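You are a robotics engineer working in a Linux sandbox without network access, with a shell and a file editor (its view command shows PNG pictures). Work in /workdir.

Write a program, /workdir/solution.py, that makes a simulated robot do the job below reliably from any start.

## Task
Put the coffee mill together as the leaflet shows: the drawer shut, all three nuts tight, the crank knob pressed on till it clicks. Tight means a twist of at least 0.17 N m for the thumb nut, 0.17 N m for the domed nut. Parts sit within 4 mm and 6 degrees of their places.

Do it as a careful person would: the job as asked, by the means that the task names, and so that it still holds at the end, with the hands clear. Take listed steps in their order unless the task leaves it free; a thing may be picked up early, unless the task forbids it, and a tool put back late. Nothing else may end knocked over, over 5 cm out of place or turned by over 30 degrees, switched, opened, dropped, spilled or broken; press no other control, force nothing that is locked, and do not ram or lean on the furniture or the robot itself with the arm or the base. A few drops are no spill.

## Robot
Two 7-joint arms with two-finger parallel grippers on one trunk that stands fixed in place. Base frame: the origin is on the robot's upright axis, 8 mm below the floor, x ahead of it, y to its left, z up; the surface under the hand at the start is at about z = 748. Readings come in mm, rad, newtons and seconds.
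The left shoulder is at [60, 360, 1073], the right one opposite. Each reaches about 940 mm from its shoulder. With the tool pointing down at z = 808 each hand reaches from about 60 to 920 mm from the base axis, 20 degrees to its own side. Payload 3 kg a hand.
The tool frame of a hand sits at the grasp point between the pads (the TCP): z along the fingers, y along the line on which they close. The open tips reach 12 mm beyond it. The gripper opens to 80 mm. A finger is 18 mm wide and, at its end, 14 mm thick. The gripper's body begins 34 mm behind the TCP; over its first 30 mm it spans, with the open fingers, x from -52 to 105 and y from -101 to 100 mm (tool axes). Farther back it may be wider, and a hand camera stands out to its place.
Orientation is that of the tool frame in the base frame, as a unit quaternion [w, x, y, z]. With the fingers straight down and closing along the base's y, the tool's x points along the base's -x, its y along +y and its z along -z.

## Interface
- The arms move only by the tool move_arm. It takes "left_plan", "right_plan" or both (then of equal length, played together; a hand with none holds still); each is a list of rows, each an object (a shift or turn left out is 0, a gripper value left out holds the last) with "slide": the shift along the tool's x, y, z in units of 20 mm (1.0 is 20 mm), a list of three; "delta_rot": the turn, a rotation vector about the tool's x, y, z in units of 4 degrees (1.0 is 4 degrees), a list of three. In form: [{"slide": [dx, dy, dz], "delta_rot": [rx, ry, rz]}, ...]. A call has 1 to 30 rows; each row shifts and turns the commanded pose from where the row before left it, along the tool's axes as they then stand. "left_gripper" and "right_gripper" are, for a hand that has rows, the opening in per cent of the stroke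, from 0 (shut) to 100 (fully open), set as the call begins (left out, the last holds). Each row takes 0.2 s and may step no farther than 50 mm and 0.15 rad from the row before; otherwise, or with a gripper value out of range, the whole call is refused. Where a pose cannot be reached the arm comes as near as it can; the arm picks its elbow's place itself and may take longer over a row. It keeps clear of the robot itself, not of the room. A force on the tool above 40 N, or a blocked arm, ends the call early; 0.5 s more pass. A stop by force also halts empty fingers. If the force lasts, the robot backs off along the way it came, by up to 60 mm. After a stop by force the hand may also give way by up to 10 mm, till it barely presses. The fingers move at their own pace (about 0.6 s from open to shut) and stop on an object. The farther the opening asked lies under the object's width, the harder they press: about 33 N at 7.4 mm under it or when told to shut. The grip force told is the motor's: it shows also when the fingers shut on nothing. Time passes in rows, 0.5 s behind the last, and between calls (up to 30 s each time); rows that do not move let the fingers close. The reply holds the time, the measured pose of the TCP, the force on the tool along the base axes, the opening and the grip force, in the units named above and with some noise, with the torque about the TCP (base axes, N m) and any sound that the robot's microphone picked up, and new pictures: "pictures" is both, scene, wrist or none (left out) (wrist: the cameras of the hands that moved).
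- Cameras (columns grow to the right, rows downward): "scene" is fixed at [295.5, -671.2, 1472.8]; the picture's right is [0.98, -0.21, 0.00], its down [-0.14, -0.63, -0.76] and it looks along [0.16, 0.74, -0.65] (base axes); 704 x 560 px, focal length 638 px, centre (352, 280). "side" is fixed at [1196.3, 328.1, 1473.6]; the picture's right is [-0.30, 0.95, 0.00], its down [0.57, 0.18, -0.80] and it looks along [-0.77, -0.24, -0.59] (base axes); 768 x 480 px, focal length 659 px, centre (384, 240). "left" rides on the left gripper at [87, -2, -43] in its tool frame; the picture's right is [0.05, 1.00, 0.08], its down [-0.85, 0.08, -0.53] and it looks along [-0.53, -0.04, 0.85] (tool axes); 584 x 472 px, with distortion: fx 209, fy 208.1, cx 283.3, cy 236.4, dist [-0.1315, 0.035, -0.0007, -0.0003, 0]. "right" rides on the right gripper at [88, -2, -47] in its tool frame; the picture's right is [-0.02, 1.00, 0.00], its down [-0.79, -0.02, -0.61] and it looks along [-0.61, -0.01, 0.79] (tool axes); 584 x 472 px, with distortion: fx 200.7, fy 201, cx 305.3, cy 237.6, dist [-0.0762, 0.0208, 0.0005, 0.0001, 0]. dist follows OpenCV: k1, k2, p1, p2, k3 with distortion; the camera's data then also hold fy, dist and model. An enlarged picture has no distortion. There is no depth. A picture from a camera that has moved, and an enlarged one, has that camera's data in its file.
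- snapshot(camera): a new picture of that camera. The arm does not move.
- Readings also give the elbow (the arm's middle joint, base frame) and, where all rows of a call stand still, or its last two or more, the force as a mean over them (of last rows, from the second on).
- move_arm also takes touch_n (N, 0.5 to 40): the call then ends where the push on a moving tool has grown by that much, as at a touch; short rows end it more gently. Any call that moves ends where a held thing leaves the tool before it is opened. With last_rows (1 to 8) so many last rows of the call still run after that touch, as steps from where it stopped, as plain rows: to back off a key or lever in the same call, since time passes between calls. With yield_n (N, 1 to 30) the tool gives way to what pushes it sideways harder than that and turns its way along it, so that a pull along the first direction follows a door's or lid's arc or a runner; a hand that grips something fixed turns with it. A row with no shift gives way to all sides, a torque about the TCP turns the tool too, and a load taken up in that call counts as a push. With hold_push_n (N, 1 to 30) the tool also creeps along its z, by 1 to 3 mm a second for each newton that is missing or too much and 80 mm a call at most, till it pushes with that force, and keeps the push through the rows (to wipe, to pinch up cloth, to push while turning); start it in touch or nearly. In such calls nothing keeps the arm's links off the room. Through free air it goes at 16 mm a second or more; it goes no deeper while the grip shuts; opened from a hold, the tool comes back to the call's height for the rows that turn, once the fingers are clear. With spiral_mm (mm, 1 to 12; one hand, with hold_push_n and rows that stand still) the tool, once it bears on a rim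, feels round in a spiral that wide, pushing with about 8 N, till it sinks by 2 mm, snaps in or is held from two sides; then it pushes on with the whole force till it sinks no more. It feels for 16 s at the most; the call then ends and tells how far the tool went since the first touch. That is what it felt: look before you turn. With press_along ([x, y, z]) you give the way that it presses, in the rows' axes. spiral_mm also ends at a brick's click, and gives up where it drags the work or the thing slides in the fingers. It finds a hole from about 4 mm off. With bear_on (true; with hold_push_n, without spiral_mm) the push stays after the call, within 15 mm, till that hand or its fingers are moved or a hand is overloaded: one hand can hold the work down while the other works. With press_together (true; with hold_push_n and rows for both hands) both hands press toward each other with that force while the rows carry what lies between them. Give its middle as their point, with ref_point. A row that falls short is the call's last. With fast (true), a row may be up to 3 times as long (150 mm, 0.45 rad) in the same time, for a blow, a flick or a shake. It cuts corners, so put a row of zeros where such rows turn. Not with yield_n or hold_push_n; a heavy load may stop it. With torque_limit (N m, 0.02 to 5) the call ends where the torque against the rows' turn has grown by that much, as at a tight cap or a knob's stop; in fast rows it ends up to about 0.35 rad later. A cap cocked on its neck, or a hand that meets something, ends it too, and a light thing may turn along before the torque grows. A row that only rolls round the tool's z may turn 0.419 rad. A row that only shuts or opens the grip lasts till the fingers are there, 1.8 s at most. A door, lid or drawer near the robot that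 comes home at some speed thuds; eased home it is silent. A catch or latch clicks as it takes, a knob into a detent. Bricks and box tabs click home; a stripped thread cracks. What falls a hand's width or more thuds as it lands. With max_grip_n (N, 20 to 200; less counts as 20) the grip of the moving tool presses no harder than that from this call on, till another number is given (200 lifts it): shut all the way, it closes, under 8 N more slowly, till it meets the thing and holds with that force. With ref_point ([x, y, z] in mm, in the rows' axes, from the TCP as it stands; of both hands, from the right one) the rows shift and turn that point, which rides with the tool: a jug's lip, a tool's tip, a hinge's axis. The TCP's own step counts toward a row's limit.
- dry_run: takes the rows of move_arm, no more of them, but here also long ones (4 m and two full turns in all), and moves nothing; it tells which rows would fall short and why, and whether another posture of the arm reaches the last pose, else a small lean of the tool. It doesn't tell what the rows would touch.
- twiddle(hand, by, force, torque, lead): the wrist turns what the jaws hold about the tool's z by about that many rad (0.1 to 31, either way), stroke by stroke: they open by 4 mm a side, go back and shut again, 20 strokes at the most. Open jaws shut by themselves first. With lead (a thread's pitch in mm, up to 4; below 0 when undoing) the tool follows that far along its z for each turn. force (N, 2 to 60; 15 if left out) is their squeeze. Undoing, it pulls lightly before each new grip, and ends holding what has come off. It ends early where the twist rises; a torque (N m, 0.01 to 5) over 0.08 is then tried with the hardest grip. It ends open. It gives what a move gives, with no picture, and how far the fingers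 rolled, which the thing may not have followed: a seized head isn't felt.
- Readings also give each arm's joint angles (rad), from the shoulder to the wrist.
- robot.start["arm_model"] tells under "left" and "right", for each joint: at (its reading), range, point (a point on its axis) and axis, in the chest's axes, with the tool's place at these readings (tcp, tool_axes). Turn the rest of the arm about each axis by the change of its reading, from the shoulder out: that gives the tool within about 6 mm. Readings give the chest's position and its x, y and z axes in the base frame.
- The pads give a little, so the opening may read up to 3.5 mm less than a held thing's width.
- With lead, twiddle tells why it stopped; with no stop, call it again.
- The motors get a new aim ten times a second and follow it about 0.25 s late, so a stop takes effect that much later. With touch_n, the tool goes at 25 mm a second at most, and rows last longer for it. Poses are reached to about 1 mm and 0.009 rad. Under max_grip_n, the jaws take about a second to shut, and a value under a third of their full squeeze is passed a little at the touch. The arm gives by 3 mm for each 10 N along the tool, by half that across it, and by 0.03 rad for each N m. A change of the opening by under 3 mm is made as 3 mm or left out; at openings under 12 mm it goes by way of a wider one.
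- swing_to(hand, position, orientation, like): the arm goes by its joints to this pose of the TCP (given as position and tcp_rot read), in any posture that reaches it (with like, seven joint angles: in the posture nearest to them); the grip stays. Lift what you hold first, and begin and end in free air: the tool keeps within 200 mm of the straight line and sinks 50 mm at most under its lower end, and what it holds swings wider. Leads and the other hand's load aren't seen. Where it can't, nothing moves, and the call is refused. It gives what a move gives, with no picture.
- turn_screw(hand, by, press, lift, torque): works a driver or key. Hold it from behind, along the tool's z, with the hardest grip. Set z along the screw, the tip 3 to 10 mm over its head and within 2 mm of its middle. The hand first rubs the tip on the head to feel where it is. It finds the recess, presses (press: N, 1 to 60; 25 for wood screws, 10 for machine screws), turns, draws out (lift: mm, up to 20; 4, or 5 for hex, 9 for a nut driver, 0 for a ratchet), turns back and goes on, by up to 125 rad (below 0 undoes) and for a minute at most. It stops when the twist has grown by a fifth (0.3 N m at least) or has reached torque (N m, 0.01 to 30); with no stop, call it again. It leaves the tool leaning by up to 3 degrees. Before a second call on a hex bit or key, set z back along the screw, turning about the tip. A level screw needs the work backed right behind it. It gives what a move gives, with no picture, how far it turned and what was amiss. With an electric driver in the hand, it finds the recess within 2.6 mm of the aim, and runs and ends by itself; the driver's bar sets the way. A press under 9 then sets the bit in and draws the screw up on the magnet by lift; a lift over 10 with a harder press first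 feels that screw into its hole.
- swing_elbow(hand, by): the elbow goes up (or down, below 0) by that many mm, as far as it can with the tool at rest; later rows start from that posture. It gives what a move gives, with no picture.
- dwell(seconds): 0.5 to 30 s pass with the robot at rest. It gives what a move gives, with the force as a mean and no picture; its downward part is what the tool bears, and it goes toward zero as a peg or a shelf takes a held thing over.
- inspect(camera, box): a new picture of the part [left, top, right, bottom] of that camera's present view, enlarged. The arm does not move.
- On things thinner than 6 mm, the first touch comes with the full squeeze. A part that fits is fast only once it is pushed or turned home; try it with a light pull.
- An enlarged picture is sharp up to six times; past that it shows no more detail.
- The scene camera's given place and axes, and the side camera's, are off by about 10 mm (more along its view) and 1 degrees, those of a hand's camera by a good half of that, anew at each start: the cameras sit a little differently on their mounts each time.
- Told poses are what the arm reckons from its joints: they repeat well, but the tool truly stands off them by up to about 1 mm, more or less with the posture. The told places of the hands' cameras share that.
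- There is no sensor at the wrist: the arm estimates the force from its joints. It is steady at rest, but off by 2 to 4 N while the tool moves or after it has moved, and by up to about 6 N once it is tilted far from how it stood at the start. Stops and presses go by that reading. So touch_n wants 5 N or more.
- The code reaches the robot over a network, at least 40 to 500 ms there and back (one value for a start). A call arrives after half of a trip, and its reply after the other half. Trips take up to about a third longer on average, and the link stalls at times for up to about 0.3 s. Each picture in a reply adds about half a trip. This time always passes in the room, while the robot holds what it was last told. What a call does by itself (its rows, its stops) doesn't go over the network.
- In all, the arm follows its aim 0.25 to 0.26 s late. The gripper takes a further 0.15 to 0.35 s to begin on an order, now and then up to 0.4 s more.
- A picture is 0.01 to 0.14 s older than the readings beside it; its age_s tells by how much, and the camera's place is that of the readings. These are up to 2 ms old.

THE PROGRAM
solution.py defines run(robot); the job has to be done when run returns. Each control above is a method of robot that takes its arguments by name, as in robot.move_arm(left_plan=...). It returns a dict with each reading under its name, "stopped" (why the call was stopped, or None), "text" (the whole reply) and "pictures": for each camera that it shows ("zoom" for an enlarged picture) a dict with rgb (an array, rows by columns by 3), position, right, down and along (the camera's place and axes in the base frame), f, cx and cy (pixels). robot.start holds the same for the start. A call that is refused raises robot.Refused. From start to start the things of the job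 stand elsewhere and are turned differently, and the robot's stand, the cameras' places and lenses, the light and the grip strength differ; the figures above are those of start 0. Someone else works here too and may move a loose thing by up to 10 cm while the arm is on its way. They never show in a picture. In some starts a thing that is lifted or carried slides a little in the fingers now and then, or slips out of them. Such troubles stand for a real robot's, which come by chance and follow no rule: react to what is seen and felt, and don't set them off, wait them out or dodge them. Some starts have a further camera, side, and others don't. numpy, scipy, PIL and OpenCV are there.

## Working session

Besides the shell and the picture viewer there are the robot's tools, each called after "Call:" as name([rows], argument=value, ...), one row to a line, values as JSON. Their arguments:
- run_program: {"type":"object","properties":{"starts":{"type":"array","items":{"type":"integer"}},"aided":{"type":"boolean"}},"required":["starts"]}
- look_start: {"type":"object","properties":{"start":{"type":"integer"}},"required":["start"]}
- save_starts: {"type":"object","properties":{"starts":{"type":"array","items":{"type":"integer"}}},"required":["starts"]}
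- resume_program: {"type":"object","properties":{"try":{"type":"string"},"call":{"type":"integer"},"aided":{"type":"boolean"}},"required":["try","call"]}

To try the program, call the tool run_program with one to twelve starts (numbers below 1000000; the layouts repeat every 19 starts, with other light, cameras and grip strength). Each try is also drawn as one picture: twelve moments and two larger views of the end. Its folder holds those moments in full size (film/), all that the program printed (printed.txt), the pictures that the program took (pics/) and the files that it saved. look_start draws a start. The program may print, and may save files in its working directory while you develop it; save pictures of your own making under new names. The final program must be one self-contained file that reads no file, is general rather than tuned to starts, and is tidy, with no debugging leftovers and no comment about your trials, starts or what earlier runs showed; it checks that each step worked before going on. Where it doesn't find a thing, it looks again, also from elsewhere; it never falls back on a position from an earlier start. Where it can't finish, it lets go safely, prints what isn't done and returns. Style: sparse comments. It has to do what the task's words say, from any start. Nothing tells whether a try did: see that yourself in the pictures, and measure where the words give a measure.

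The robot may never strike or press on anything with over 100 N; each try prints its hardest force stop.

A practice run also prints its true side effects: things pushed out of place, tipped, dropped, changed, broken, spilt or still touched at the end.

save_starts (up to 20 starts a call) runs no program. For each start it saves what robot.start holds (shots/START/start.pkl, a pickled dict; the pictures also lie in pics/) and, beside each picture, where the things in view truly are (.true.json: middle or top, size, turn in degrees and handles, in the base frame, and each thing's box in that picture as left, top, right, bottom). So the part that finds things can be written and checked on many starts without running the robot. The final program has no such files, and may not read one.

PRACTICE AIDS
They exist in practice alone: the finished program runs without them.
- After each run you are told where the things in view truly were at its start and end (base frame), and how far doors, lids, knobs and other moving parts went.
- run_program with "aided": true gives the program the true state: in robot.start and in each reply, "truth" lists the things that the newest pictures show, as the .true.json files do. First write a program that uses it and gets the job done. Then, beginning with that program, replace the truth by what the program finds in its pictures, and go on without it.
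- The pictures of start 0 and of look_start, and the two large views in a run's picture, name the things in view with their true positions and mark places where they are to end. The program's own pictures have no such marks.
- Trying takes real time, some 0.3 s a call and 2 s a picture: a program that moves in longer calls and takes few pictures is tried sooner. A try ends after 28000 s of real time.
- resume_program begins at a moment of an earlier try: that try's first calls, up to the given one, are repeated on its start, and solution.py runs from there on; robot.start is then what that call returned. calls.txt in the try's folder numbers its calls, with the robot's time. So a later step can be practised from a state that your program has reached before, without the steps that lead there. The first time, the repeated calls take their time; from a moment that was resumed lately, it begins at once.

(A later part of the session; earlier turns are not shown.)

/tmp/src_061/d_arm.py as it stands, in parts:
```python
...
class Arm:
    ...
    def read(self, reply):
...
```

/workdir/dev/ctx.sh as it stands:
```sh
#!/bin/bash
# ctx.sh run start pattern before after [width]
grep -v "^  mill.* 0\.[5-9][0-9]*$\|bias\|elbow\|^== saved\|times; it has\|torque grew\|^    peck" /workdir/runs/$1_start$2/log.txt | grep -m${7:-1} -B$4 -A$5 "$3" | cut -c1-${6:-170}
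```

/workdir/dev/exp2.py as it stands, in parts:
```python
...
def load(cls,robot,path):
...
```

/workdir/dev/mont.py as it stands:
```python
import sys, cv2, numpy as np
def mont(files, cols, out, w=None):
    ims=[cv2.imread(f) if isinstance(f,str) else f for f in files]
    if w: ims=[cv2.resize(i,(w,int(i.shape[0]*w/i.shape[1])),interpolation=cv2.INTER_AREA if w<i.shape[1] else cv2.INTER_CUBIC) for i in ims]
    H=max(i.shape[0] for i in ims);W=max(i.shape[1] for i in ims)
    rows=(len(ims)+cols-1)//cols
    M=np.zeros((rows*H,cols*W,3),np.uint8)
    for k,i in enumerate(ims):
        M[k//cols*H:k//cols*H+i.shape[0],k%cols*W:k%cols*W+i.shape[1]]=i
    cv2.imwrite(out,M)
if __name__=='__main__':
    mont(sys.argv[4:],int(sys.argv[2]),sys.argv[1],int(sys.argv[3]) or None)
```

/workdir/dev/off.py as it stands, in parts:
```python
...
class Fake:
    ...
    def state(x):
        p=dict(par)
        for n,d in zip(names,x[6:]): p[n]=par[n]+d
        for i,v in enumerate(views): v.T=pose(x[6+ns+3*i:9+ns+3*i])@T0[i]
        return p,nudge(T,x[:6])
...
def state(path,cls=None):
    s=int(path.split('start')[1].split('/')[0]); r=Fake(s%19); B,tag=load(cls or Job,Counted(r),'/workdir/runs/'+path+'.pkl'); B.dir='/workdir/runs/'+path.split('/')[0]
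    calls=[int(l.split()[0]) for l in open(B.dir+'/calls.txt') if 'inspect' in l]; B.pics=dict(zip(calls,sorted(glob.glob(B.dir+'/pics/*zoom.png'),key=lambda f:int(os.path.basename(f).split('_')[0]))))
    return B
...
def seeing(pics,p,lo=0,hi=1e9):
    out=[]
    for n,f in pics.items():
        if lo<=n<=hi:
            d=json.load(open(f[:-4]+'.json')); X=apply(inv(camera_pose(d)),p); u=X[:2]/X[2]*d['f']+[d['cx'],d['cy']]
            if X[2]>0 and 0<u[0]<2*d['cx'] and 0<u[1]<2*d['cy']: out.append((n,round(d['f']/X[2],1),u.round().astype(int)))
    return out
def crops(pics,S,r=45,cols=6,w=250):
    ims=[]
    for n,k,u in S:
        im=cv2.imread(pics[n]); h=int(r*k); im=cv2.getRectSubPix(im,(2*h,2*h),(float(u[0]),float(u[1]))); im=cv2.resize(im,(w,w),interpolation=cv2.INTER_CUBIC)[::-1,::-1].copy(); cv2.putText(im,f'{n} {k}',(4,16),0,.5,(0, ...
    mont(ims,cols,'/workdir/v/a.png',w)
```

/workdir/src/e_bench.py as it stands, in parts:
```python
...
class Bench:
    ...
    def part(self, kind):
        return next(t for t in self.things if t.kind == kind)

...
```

View /workdir/runs/061_start145/film.png

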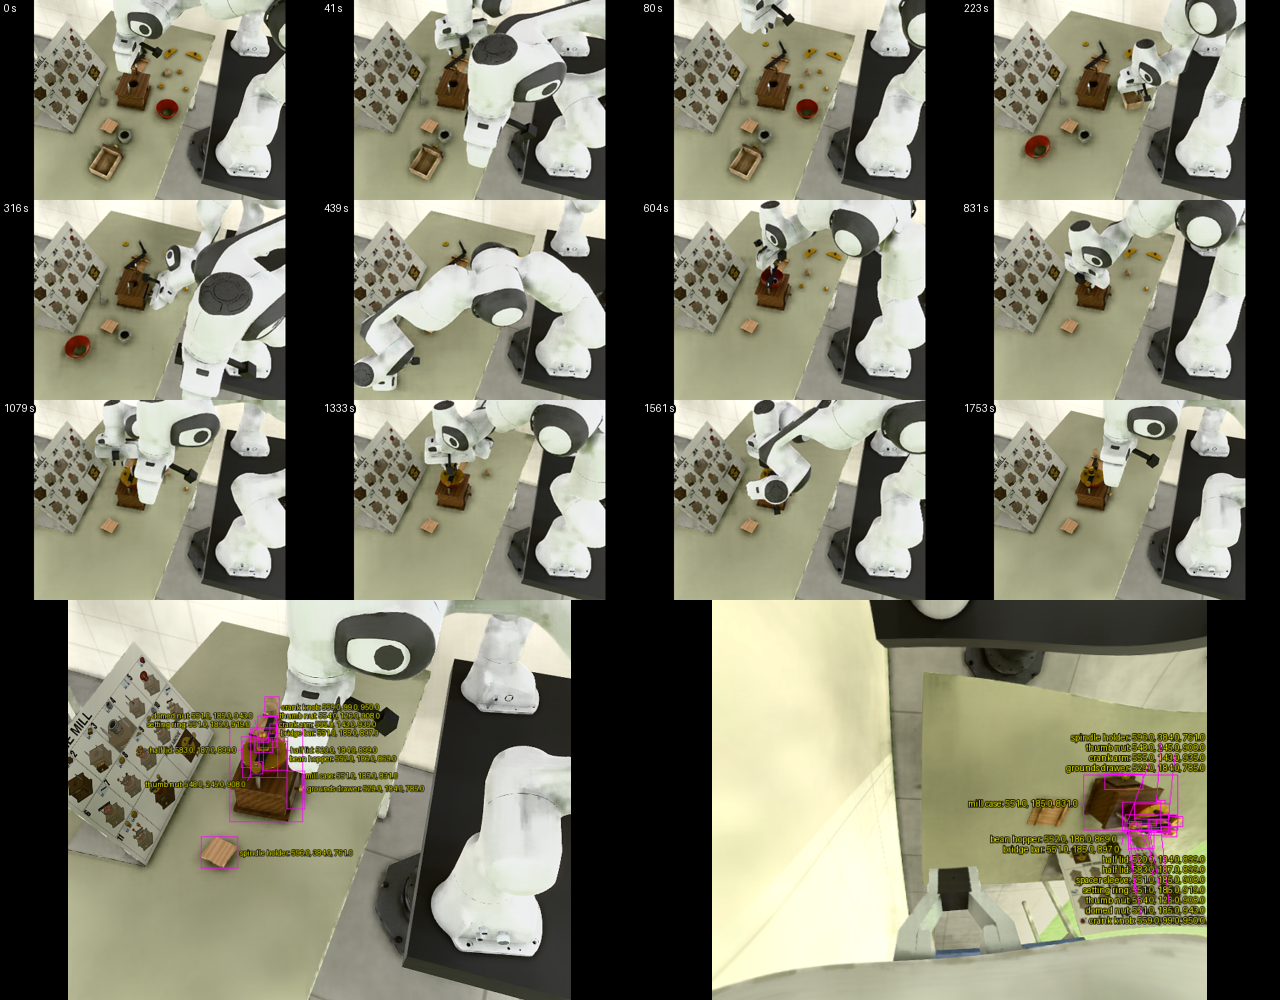

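```bash
cd /workdir && grep -h "^  elbow" runs/04[3-6]*/log.txt runs/052*/log.txt runs/061*/log.txt | awk '{print $2,$3}' | sort -k1,1 -k2,2n | awk '{a[$1]=a[$1]" "$2} END{for(k in a) print k,a[k]}'; grep -h "^  elbow right" runs/046*/log.txt runs/061*/log.txt | cut -d'(' -f1 | awk '$3<-150' | head -30; cat > /tmp/a.py <<'E'
import glob,pickle,numpy as np
np.set_printoptions(precision=2,suppress=True,linewidth=200)
Q=[]
for f in glob.glob('runs/061_*/state_*.pkl'):
    S=pickle.load(open(f,'rb'))
    for told,q,el,w in S['at']: Q.append(q)
Q=np.array(Q); print(len(Q)); print(np.percentile(np.abs(Q[:,2]),[25,50,75,90,95,99])); print(np.percentile(np.abs(Q[:,4]),[25,50,75,90,95,99]))
E
python3 /tmp/a.py; grep -c swing_to runs/061*/calls.txt
```

```text
left  -273 -217 -215 -215 -212 -209 -208 -205 -203 -200 -200 -196 -195 -195 -194 -194 -192 -190 -189 -187 -175 -175 -171 -171 -171 -168 -164 -164 -162 -161 -161 -159 -155 -155 -153 -153 -153 -150 -150 -149 -149 -147 -144 -144 -143 -143 -142 -139 -138 -137 -137 -136 -135 -135 -134 -134 -134 -133 -132 -131 -130 -129 -127 -127 -127 -126 -125 -121 -121 -120 -120 -119 -119 -118 -116 -114 -114 -113 -113 -113 -111 -110 111 113 113 114 115 117 118 119 119 120 124 126 127 133 135 135 136 137 140 141 141 144 145 146 150 150 152 152 152 153 153 154 162 163 164 164 165 166 167 172 185 199 203 207 211 227 235 240 246
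right  -282 -248 -238 -230 -223 -220 -220 -216 -215 -214 -211 -209 -208 -203 -198 -191 -191 -190 -190 -182 -179 -179 -178 -176 -173 -172 -172 -170 -167 -162 -159 -154 -154 -153 -151 -148 -146 -145 -145 -143 -141 -140 -138 -133 -130 -129 -129 -123 -123 -123 -121 -118 -117 -117 -115 -115 -115 -114 -113 -113 -112 -111 110 111 112 113 114 115 116 116 116 121 121 122 123 124 127 127 127 128 128 129 130 132 133 134 134 134 136 137 138 139 139 141 142 144 144 156 165 166 167 168 171 174 183 193 196 200 202 222
  elbow right -154 -60 [-0.27 -0.79  0.21  2.57  0.14  1.35 -0.15] 
  elbow right -176 -52 [-0.23 -0.78  0.18  2.56  0.13  1.36 -0.13] 
  elbow right -172 -171 [-0.43 -0.01  0.93  2.31  1.14  0.4  -1.51] 
  elbow right -153 -57 [-0.25 -0.79  0.2   2.57  0.14  1.35 -0.14] 
  elbow right -178 -71 [-0.32 -0.79  0.24  2.56  0.18  1.35 -0.19] 
  elbow right -179 -70 [-0.3  -0.79  0.24  2.56  0.17  1.36 -0.18] 
  elbow right -167 -19 [-0.08 -0.78  0.07  2.57  0.04  1.34 -0.05] 
  elbow right -216 -216 [ 0.55  0.12 -0.07  2.33  1.36  0.63 -2.07] 
  elbow right -214 -64 [-0.28 -0.79  0.22  2.57  0.16  1.36 -0.17] 
  elbow right -220 -219 [ 0.71  0.25 -0.34  2.18  1.39  0.68 -2.03] 
  elbow right -190 -190 [ 0.2   0.26  0.2   2.17  1.29  0.56 -2.  ] 
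  elbow right -159 -73 [ 2.59  0.27 -2.    2.13  0.27  1.14 -0.98] 
  elbow right -215 -214 [ 0.57  0.21 -0.19  2.24  1.39  0.63 -2.06] 
  elbow right -191 -190 [-0.13  0.02  0.58  2.27  1.05  0.57 -1.64] 
  elbow right -198 -198 [ 0.34  0.22  0.14  2.19  1.29  0.59 -1.98] 
  elbow right -173 -174 [ 0.69  0.14  0.07  2.3   1.63  0.32 -1.98] 
  elbow right -223 -88 [ 2.76  0.81 -2.85  2.57  0.22  1.36 -0.22] 
  elbow right -203 -203 [ 0.61  0.15 -0.09  2.31  1.52  0.49 -2.04] 
  elbow right -191 -191 [ 0.41  0.26  0.19  2.18  1.29  0.56 -1.99] 
544
[0.11 0.23 0.32 0.54 0.73 2.14]
[0.05 0.14 0.21 0.37 0.93 2.55]
runs/061_start138/calls.txt:0
runs/061_start139/calls.txt:0
runs/061_start140/calls.txt:0
runs/061_start141/calls.txt:1
runs/061_start142/calls.txt:0
runs/061_start143/calls.txt:0
runs/061_start144/calls.txt:0
runs/061_start145/calls.txt:2
runs/061_start146/calls.txt:1
runs/061_start147/calls.txt:1
runs/061_start148/calls.txt:0
runs/061_start149/calls.txt:0
```

```bash
cd /workdir && cat > /tmp/a.py <<'E'
exec(open('dev/off.py').read())
import re
first=min(int(re.findall(r'state_(\d+)',f)[0]) for f in glob.glob('runs/061_start147/state_*'))
B=state(f'061_start147/state_{first}'); d=B.part('domed nut'); P=B.pics
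S=[s for s in seeing(P,np.array([727,-239,737]),0,400) if s[1]>2.5]; S2=[s for s in seeing(P,np.array([642,-333,738]),0,700) if s[1]>3.5]
print(S,S2); crops(P,S[:6]+S2[:6],r=22,cols=6,w=220)
E
python3 /tmp/a.py | cut -c1-900; grep -n "nut" runs/061_start148/log.txt | head -24 | cut -c1-150; grep -h -m1 -A4 " find domed" runs/046*/log.txt runs/052*/log.txt runs/061*/log.txt | grep nut | cut -c1-110 | awk '/find domed/{printf "\n"} {printf "%s |", $0}' | sed 's/\.0//g; s/  */ /g; s/find //g; s/ nut//g; s/[][(),]//g' | cut -c1-260
```

```text
[(76, np.float64(5.4), array([315, 227])), (94, np.float64(2.6), array([581, 286])), (230, np.float64(2.7), array([522, 342])), (232, np.float64(3.1), array([574, 360])), (394, np.float64(6.3), array([322, 211]))] [(437, np.float64(5.5), array([312, 252])), (439, np.float64(5.5), array([311, 252])), (466, np.float64(5.5), array([308, 253])), (472, np.float64(5.5), array([310, 253])), (502, np.float64(5.5), array([312, 252])), (513, np.float64(5.4), array([314, 249])), (526, np.float64(5.5), array([312, 253])), (528, np.float64(7.1), array([319, 247])), (543, np.float64(5.5), array([315, 230])), (545, np.float64(5.6), array([318, 232])), (694, np.float64(5.4), array([325, 224]))]
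26: find domed nut [([481.0, 35.0], 0.46), ([444.0, 117.0], 0.46), ([707.0, -190.0], 0.43)]
27:  see domed nut [481.33  41.53 753.25] yaw 81.0 tilt 139.0 0.3 0.07
28:  see domed nut [447.12 122.07 749.59] yaw -0.8 tilt 1.3 0.49 -0.15
29: find thumb nut [([444.0, 117.0], 0.65), ([481.0, 35.0], 0.63), ([706.0, -188.0], 0.47)]
30: find thumb nut [([481.0, 35.0], 0.63), ([706.0, -188.0], 0.47), ([662.0, 360.0], 0.35)]
132:carry domed nut to [552.   -92.   737.24] yaw 75.0 tilt 0.0
133:take domed nut right 3.7 lean 14 open 14 t=568 n=284
134:  see domed nut [445.59 122.77 749.59] yaw 74.1 tilt 1.3 -0.13 -0.0
135:the domed nut is not where it was; trying again
138: find domed nut [([477.0, 38.0], 0.35), ([658.0, -13.0], 0.31)]
139:  see domed nut [486.86  26.28 764.01] yaw -60.9 tilt 138.0 0.36 -0.06
140:  see domed nut [654.22   7.02 747.87] yaw 102.3 tilt 90.0 0.23 0.03
141: find domed nut [([634.0, 87.0], 0.45)]
142:  see domed nut [634.1   88.41 752.27] yaw -77.7 tilt 90.0 0.27 -0.02
147: find domed nut [([709.0, -189.0], 0.51), ([698.0, -192.0], 0.42), ([604.0, -129.0], 0.3)]
148:  see domed nut [ 706.75 -188.16  737.23] yaw -0.7 tilt 0.0 0.66 -0.36
149:take thumb nut right 3.1 lean 15 open 14 t=651 n=331
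150:  see thumb nut [444.18 118.88 737.26] yaw 75.7 tilt 0.0 0.62 -0.27
151:  see thumb nut [443.67 116.73 739.21] yaw 76.5 tilt 0.3 0.66 -0.29
160:  over thumb nut [ 58.18  -0.1  153.11] yaw -179.6 tilt 0.1 [0.73, 0.33, 0.73, 0.73] 
161: mounted thumb nut [5.9  0.5  0.15] t=696 n=359
182:  over thumb nut [ 58.48  -0.1  147.85] yaw -179.2 tilt 0.3 [0.69, 0.69, 0.69] 
184:take thumb nut left 1.5 lean 0 open 14 t=816 n=401
185:  see thumb nut [480.75  33.95 737.34] yaw -74.5 tilt 0.0 0.64 -0.38

 domed 408 122 0.48 568 -56 0.44 664 -374 0.41 | see domed 403.99 128.62 750.56 yaw 118.2 tilt 139 0.28 04 | see domed 562.55 -57.48 750.61 yaw 177 tilt 139 0.31 -0 | see domed  666.84 -373.38 733.32 yaw 0.2 tilt 0 0.62 -0.32 | thumb 407 122 0.68 568 -55 0.66 
 domed 826 -37 0.51 844 -132 0.46 533 256 0.43 | see domed 825.64 -358 731.72 yaw 0.6 tilt 0 0.65 -0.36 | thumb 844 -132 0.63 533 257 0.6 823 -37 0.33 | thumb 533 257 0.6 823 -37 0.33 840 -131 0.3 |
 domed 526 134 0.57 713 -189 0.39 380 -327 0.39 | see domed 5254 134.54 733.98 yaw -1.2 tilt 0 0.67 -0.38 | thumb 379 -327 0.6 713 -190 0.53 526 132 0.34 |
 domed 499 -346 0.49 591 -139 0.45 632 -43 0.44 | see domed  499.32 -345.13 731.21 yaw 0.4 tilt 0 0.64 -0.29 | thumb 632 -42 0.62 590 -138 0.61 395 271 0.3 |
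 domed 743 -241 0.56 328 56 0.46 393 -97 0.45 | see domed  742.15 -240.53 749.1  yaw -1.6 tilt 0 0.63 -0.34 | thumb 329 55 0.65 393 -96 0.62 480 -5 0.36 | thumb 393 -96 0.62 480 -5 0.36 |
 domed 706 -129 0.5 599 -142 0.42 619 143 0.4 | see domed  703.46 -126.95 7391 yaw 0.6 tilt 0 0.63 -0.3 | thumb 599 -142 0.61 618 143 0.61 679 183 0.3 | thumb 618 143 0.61 595 -138 0.33 679 183 0.3 |
 domed 527 -208 0.52 526 -48 0.46 751 71 0.42 | see domed  5267 -206.3 737.91 yaw 0.7 tilt 0 0.63 -0.35 | thumb 751 71 0.67 526 -48 0.64 | thumb 526 -48 0.64 |
 domed 666 -220 0.52 667 73 0.45 617 -194 0.43 | see domed  665.56 -218.26 745.92 yaw -0.4 tilt 0 0.67 -0.37 | thumb 667 72 0.68 617 -194 0.64 337 -11 0.32 | thumb 617 -194 0.64 664 73 0.32 337 -11 0.32 |
 domed 718 -252 0.53 427 238 0.47 567 -37 0.44 | see domed  715.94 -250.65 7422 yaw -0 tilt 0 0.65 -0.34 | thumb 427 239 0.67 567 -37 0.63 560 313 0.34 | thumb 567 -37 0.63 560 313 0.34 427 235 0.34 |
 domed 363 185 0.56 438 199 0.45 324 -1 0.45 | see domed 362.33 184.1 733.62 yaw 1.5 tilt 0 0.65 -0.37 | thumb 323 -1 0.66 438 199 0.64 363 187 0.37 |
 domed 357 68 0.56 639 -32 0.45 679 218 0.4 | see domed 356.93 69.27 733.53 yaw 0.1 tilt 0 0.67 -0.36 | thumb 639 -32 0.6 678 218 0.6 360 70 0.38 | thumb 678 218 0.6 360 70 0.38 |
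 domed 322 341 0.62 444 65 0.44 346 181 0.43 | see domed 321.49 341.2 7503 yaw 0.7 tilt 0 0.69 -0.3 | thumb 445 65 0.68 347 180 0.64 324 338 0.4 |
 domed 319 77 0.61 442 93 0.46 375 -32 0.46 | see domed 318.34 772 749.61 yaw 0.7 tilt 0 0.61 -0.33 | thumb 374 -32 0.69 441 93 0.67 320 78 0.34 | thumb 441 93 0.67 320 78 0.34 377 -29 0.34 |
 domed 427 92 0.6 638 232 0.41 453 -149 0.34 | see domed 427.73 91.72 743.14 yaw -0.2 tilt 0 0.62 -0.34 | thumb 638 232 0.64 454 -149 0.58 515 215 0.3 | thumb 454 -149 0.58 635 235 0.33 515 215 0.3 |
 domed 644 -333 0.47 444 -122 0.44 727 -236 0.43 | see domed  643.29 -3329 7329 yaw -0.4 tilt 0 0.63 -0.32 | thumb 443 -122 0.65 728 -237 0.64 840 -108 0.29 | thumb 728 -237 0.64 446 -119 0.35 840 -108 0.29 |
 domed 444 117 0.49 480 35 0.47 706 -189 0.46 | see domed 446.91 1228 750.4  yaw -0.8 tilt 1.4 0.47 -0.14 | thumb 480 35 0.67 444 117 0.64 705 -189 0.47 | thumb 444 117 0.64 705 -189 0.47 660 361 0.35 |
 domed 499 79 0.59 522 29 0.48 404 192 0.46 | see domed 499.32 78.53 734.12 yaw 1.4 tilt 0 0.65 -0.32 | thumb 522 28 0.68 405 192 0.67 498 81 0.46 | thumb 405 192 0.67 498 81 0.46 525 31 0.37 |
 domed 682 -153 0.59 459 -238 0.45 418 -195 0.44 | see domed  681.93 -153.49 748.22 yaw -0.3 tilt 0 0.63 -0.34 | thumb 459 -239 0.68 419 -195 0.67 350 164 0.39 | thumb 419 -195 0.67 350 164 0.39 679 -152 0.36 |
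 domed 684 -350 0.5 349 -182 0.47 401 113 0.46 | see domed  682.81 -348.96 742.5  yaw -0.2 tilt 0 0.64 -0.33 | thumb 349 -181 0.68 401 113 0.65 347 -297 0.4 | thumb 401 113 0.65 347 -297 0.4 782 23 0.38 |
 domed 357 68 0.6 679 218 0.45 640 -32 0.43 | see domed 357.23 68.44 732.99 yaw 0.1 tilt 0 0.63 -0.35 | thumb 679 218 0.66 640 -32 0.62 358 71 0.39 | thumb 640 -32 0.62 358 71 0.39 675 220 0.35 |
 domed 667 -375 0.51 408 121 0.48 568 -56 0.46 | see domed  6669 -374.74 734.57 yaw 0.6 tilt 0 0.65 -0.36 | thumb 407 122 0.69 568 -56 0.67 401 -28 0.34 | thumb 568 -56 0.67 401 -28 0.34 466 210 0.33 |
 domed 825 -34 0.57 844 -129 0.49 532 258 0.47 | see domed 825.51 -34.33 732.32 yaw 0.9 tilt 0 0.64 -0.32 | thumb 845 -130 0.68 532 258 0.66 822 -34 0.34 | thumb 532 258 0.66 822 -34 0.34 522 56 0.32 |
 domed 526 134 0.59 714 -187 0.46 380 -326 0.43 | see domed 525.87 133.75 736.19 yaw 0.5 tilt 0 0.65 -0.39 | thumb 714 -187 0.68 381 -326 0.62 342 -16 0.39 |
 domed 501 -347 0.48 632 -42 0.45 590 -138 0.45 | see domed  500.13 -346.6 730.83 yaw 1.2 tilt 0 0.66 -0.36 | thumb 632 -42 0.67 590 -138 0.64 459 18 0.32 | thumb 590 -138 0.64 635 -39 0.33 459 18 0.32 |
 domed 743 -240 0.55 329 57 0.45 394 -96 0.45 | see domed  742.46 -239.25 749.9  yaw -1.6 tilt 0 0.64 -0.32 | thumb 329 56 0.67 393 -96 0.66 480 -4 0.36 | thumb 393 -96 0.66 480 -4 0.36 740 -238 0.33 |
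 domed 705 -128 0.53 598 -141 0.43 617 143 0.41 | see domed  703.27 -127.34 738.95 yaw 1.7 tilt 0 0.66 -0.36 | thumb 617 143 0.65 598 -141 0.62 739 57 0.34 | thumb 598 -141 0.62 614 142 0.36 739 57 0.34 |
 domed 527 -206 0.52 526 -47 0.48 752 72 0.43 | see domed  525.94 -206.38 737.37 yaw -1.1 tilt 0 0.67 -0.38 | thumb 526 -47 0.69 751 72 0.64 553 -106 0.28 | thumb 751 72 0.64 526 -47 0.39 553 -106 0.28 |
 domed 319 77 0.66 376 -32 0.47 443 93 0.45 | see domed 318.47 77.17 749.8  yaw -0.2 tilt 0 0.65 -0.35 | thumb 375 -31 0.68 442 94 0.67 321 78 0.39 | thumb 442 94 0.67 321 78 0.39 377 -29 0.32 |
 domed 427 93 0.58 636 233 0.45 453 -148 0.44 | see domed 427.44 92.36 742.72 yaw 2.6 tilt 0 0.6 -0.32 | thumb 637 233 0.67 453 -148 0.63 513 215 0.33 | thumb 453 -148 0.63 634 235 0.35 513 215 0.33 |
 domed 442 -123 0.48 727 -238 0.46 640 -333 0.44 | see domed  441.2 -115.64 748.57 yaw 109.9 tilt 139 0.26 08 | see domed  722.53 -241.83 743.72 yaw 1 tilt 1.3 0.5 -0.16 | thumb 442 -123 0.68 727 -239 0.64 641 -334 0.48 | thumb 727 -239 0.64 641 -334 0.48 445 
 domed 481 35 0.46 444 117 0.46 707 -190 0.43 | see domed 481.33 41.53 753.25 yaw 81 tilt 139 0.3 07 | see domed 447.12 1227 749.59 yaw -0.8 tilt 1.3 0.49 -0.15 | thumb 444 117 0.65 481 35 0.63 706 -188 0.47 | thumb 481 35 0.63 706 -188 0.47 662 360 0.35 |
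 domed 499 79 0.57 522 28 0.47 405 192 0.44 | see domed 499.24 78.49 7354 yaw -0.1 tilt 0 0.66 -0.34 | thumb 523 28 0.67 405 191 0.62 502 79 0.3 |
```

View /workdir/v/a.png

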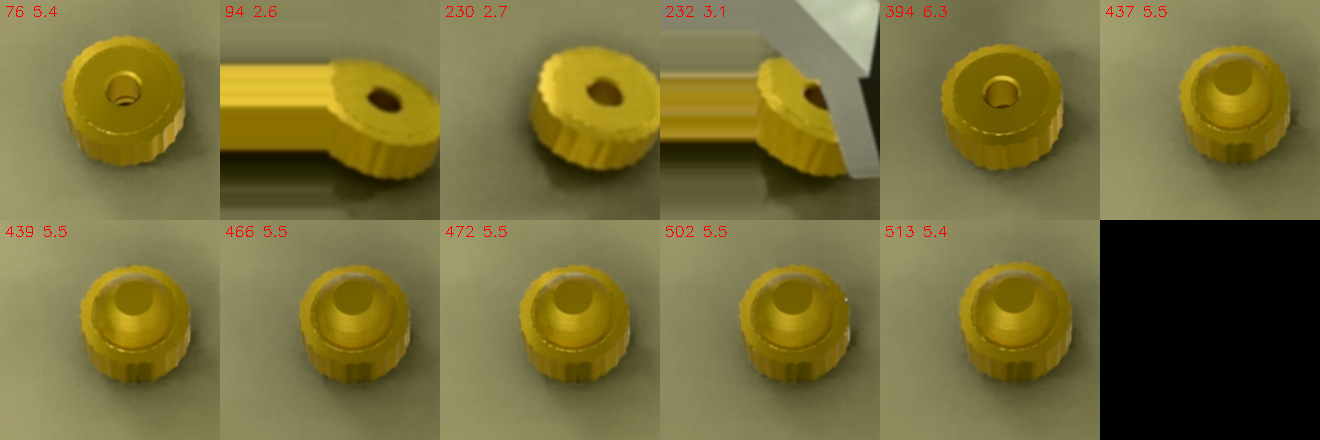

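```bash
cd /workdir && awk '/take lid/{p=1} /take sleeve/{p=0} p' runs/061_start149/log.txt | grep -v "^== saved\|bias\|elbow" | cut -c1-175; grep "over hopper\|over bridge" runs/061_start149/log.txt; dev/ctx.sh 061 138 "40 N\|force on" 8 6 200
```

```text
take lid right 1.0 lean 0 open 14 t=943 n=459
  see lid [ 608.61 -241.71  735.07] yaw -12.4 tilt 0.0 0.65 0.0
  see lid [ 608.91 -241.55  735.05] yaw -12.3 tilt 0.0 0.68 0.0
  width 12.2 12.1 22.4 z -0.1
  inhand [-0.74 -0.97 -1.67] yaw -1.7 tilt 0.3 0.56 11.9 vs grip [ 0.72 -0.41  1.38] yaw 1.9 tilt 0.4
  mill [-0.53 -0.26  0.16] yaw -0.2 tilt 0.0 0.68
  mill [ 0.05  0.02 -0.03] yaw -0.0 tilt 0.0 0.69
  inhand [-0.62  0.05 -1.01] yaw -2.0 tilt 1.8 0.61 12.2 vs grip [ 1.52 -0.93  1.43] yaw 3.9 tilt 2.1
  down to 5.3 [-0.76  0.16] [-1.   0.9  0.5] t=985 n=482
    peck -0.48 [0.15 0.  ] [-1.11  0.4 ] 0.0 [-1.1 -0.8  4.9]
    peck -0.24 [ 0.57 -0.13] [-0.94  0.49] 0.0 [-1.4 -1.6  6.7]
    peck -0.19 [ 0.69 -0.25] [-0.87  0.37] -0.0 [-0.5 -0.6  5.4]
the lid did not go in; trying again
!! TROUBLE t=994 n=486 fit_part>mount>put_on 
  inhand [-0.46 -0.28  0.33] yaw -3.1 tilt 2.2 0.46 12.2 vs grip [ 2.95 -2.16  0.01] yaw 7.1 tilt 4.3
  mill [-0.04  0.06 -0.02] yaw 0.0 tilt 0.0 0.63
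  mill [ 0.02 -0.03 -0.08] yaw 0.0 tilt 0.0 0.63
  inhand [-0.77 -0.44 -0.35] yaw 0.1 tilt 0.5 0.6 12.2 vs grip [ 3.48 -1.32  0.14] yaw 7.0 tilt 4.8
  down to 7.67 [1.18 0.56] [ 0.1 -0.1  0.8] t=1015 n=501
    peck 0.07 [0. 0.] [1.07 0.16] 0.0 [ 0.6 -0.4  4.3]
    peck -0.69 [-0.51 -0.05] [ 0.47 -0.51] 0.0 [ 1.  -2.1  7.8]
    peck -0.63 [-0.81  0.07] [ 0.02 -0.34] -0.0 [ 0.5 -1.4  7.3]
the lid did not go in; trying again
!! TROUBLE t=1024 n=505 fit_part>mount>put_on 
  inhand [ -0.82  11.4  -16.92] yaw 2.6 tilt 36.0 0.53 12.2 vs grip [12.06 -1.52  4.55] yaw 8.1 tilt 40.8
the lid has turned in the fingers; trying again
!! TROUBLE t=1034 n=511 fit_part>mount>put_on>line_up>check_hold 
carry lid to [ 651.29 -215.76  735.04] yaw 60.0 tilt 0.0
  inhand [ 0.11  0.28 -0.69] yaw 0.0 tilt 0.9 0.51 12.2 vs grip [ 0.03 -0.1   0.05] yaw -0.0 tilt 0.9
  set down [1.01 1.9  9.78] yaw -0.2 tilt 0.5
something lies where the lid was to go; trying again
!! TROUBLE t=1056 n=520 fit_part>mount>put_on>fetch>carry>set_down 
carry lid to [ 651.29 -215.76  735.04] yaw 60.0 tilt 0.0
  inhand [ 0.27  0.94 -6.28] yaw 0.0 tilt 1.1 0.54 12.2 vs grip [-3.96 -0.36  3.79] yaw -0.0 tilt 2.1
  set down [ 0.07 -0.21  4.8 ] yaw 0.2 tilt 0.4
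take lid right 1.7 lean 0 open 14 t=1076 n=531
  see lid [ 656.13 -218.54  735.04] yaw 61.4 tilt 0.0 0.65 0.0
  see lid [ 656.24 -218.61  735.03] yaw 61.4 tilt 0.0 0.71 0.0
  width 12.2 12.1 23.1 z -0.3
  inhand [-0.22 -0.14 -0.47] yaw -0.1 tilt 0.2 0.66 12.2 vs grip [-0.41  0.37  0.8 ] yaw 0.1 tilt 0.4
  mill [-0.37  0.32  0.19] yaw -0.2 tilt 0.0 0.62
  mill [-0.16  0.58  0.41] yaw 0.1 tilt 0.0 0.61
  inhand [-0.23  0.45  0.41] yaw -0.0 tilt 0.4 0.62 12.2 vs grip [-0.14  0.14  0.18] yaw 0.1 tilt 0.8
  down to -0.07 [ 0.8  -0.58] [-0.7 -0.1  0.9] t=1115 n=553
  mill [ 0.49 -0.91 -0.53] yaw 0.1 tilt 0.0 0.67
  over lid [ -0.98   1.4  138.28] yaw -0.2 tilt 0.2 [0.7, 0.7, 0.57, 0.52, 0.5] 
 mounted lid [0.52 1.71 0.22] t=1121 n=559
take lid right 1.2 lean 0 open 14 t=1121 n=559
  see lid [ 504.45 -117.35  734.59] yaw -166.1 tilt 0.0 0.69 0.0
  see lid [ 504.58 -117.38  734.6 ] yaw -166.2 tilt 0.0 0.72 0.0
  width 12.2 12.1 23.1 z -0.4
  inhand [-0.21  0.04 -0.43] yaw -0.2 tilt 0.6 0.63 12.2 vs grip [-0.19 -0.01 -0.03] yaw 0.2 tilt 0.5
  mill [ 0.16 -0.4  -0.03] yaw 0.0 tilt 0.0 0.62
  mill [-0.07  0.06  0.04] yaw -0.0 tilt 0.0 0.59
  inhand [-0.05  0.01  0.16] yaw -0.2 tilt 0.3 0.63 12.2 vs grip [-0.34 -0.04 -0.37] yaw 0.3 tilt 0.9
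  down to 6.34 [-0.24  0.03] [ 0.  -0.3  1.8] t=1160 n=580
    peck 0.1 [0.45 0.  ] [0.22 0.45] 0.0 [-1.2 -0.8  6.8]
    peck 0.1 [ 0.38 -0.45] [ 0.32 -0.05] 0.0 [-0.9 -0.9  6.2]
    peck 0.76 [-0.53 -0.36] [-0.13  0.16] -0.0 [0.9 0.2 3.1]
the lid did not go in; trying again
!! TROUBLE t=1168 n=584 fit_part>mount>put_on 
  inhand [ 0.    0.09 -0.44] yaw -0.1 tilt 0.5 0.63 12.2 vs grip [-0.5  -0.01 -0.2 ] yaw 0.4 tilt 1.4
  mill [ 0.03 -0.05  0.17] yaw 0.1 tilt 0.0 0.66
  mill [-0.1   0.03  0.01] yaw -0.1 tilt 0.0 0.66
  inhand [-0.14  0.4  -0.34] yaw 0.5 tilt 1.5 0.64 12.2 vs grip [-0.6  -0.19 -0.55] yaw -0.1 tilt 2.8
  down to 0.46 [-0.35  0.33] [-0.6 -0.3  1.3] t=1188 n=598
  mill [ 0.21 -0.04 -0.08] yaw 0.1 tilt 0.0 0.67
  over lid [ -0.78   0.23 137.73] yaw 179.8 tilt 0.9 [0.72, 0.72, 0.71, 0.62, 0.62] 
 mounted lid [-0.04  0.81  0.91] t=1194 n=604
  over hopper [ 0.19  1.2  96.01] yaw -120.1 tilt 0.6 [0.7, 0.7, 0.7, 0.44] 
  over bridge [ -0.08   0.08 145.01] yaw 0.7 tilt 0.3 [0.72, 0.71, 0.72, 0.71, 0.67, 0.66, 0.6, 0.39, 0.31, 0.22, 0.21, 0.16, 0.16, 0.18] 
  inhand [0.4  0.43 0.42] yaw -0.2 tilt 0.3 0.63 53.8 vs grip [-0.08  0.28 -0.5 ] yaw 0.0 tilt 0.1
  inhand [-0.18 -0.08 -0.29] yaw 0.1 tilt 0.1 0.69 53.8 vs grip [ 0.12  0.17 -0.21] yaw -0.1 tilt 0.2
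  down to 0.18 1.0 [-0.18  0.51  0.  ] [-1.3  3.2  7.8] t=330 n=171
  over ring [-0.29 -0.72 77.94] yaw -134.8 tilt 0.6 [0.75, 0.75, 0.75, 0.75, 0.27, 0.26, 0.14] 
 mounted ring [0.02 0.78 0.63] t=336 n=177
take spindle left 1.0 lean 0 open 14 t=336 n=177
  see spindle [643.01 381.98 734.58] yaw -37.9 tilt 0.0 0.56 0.0
  see spindle [643.02 382.35 734.58] yaw -38.6 tilt 0.0 0.59 0.0
   > 351.4 left stopped in row 1 (left hand): the force on the tool passed its limit at 40 N (the readings are from after the stop); the commanded pose is now the measured one
  width 6.8 6.7 29.0 z -0.3
  inhand [-0.46  0.36 -0.11] yaw 0.1 tilt 0.7 0.65 6.8 vs grip [-0.77  0.4   0.4 ] yaw -0.1 tilt 0.9
  inhand [-0.25  0.09  0.29] yaw 0.0 tilt 0.1 0.66 6.8 vs grip [-0.79  0.33  0.12] yaw -0.1 tilt 1.0
  down to -0.12 [-0.41  0.34] [-2.3  1.5  3.7] t=375 n=197
  over spindle [ 0.27 -0.55 57.2 ] yaw -89.2 tilt 0.3 [0.65, 0.65, 0.66, 0.56, 0.34, 0.31, 0.32, 0.3, 0.2, 0.21, 0.2, 0.21, 0.23, 0.25, 0.15, 0.14, 0.15, 0.14, 0.13, 0.15, 0.13, 0.15, 0.14, 0.15, 0.23
 mounted spindle [0.52 0.62 0.27] t=381 n=203
```

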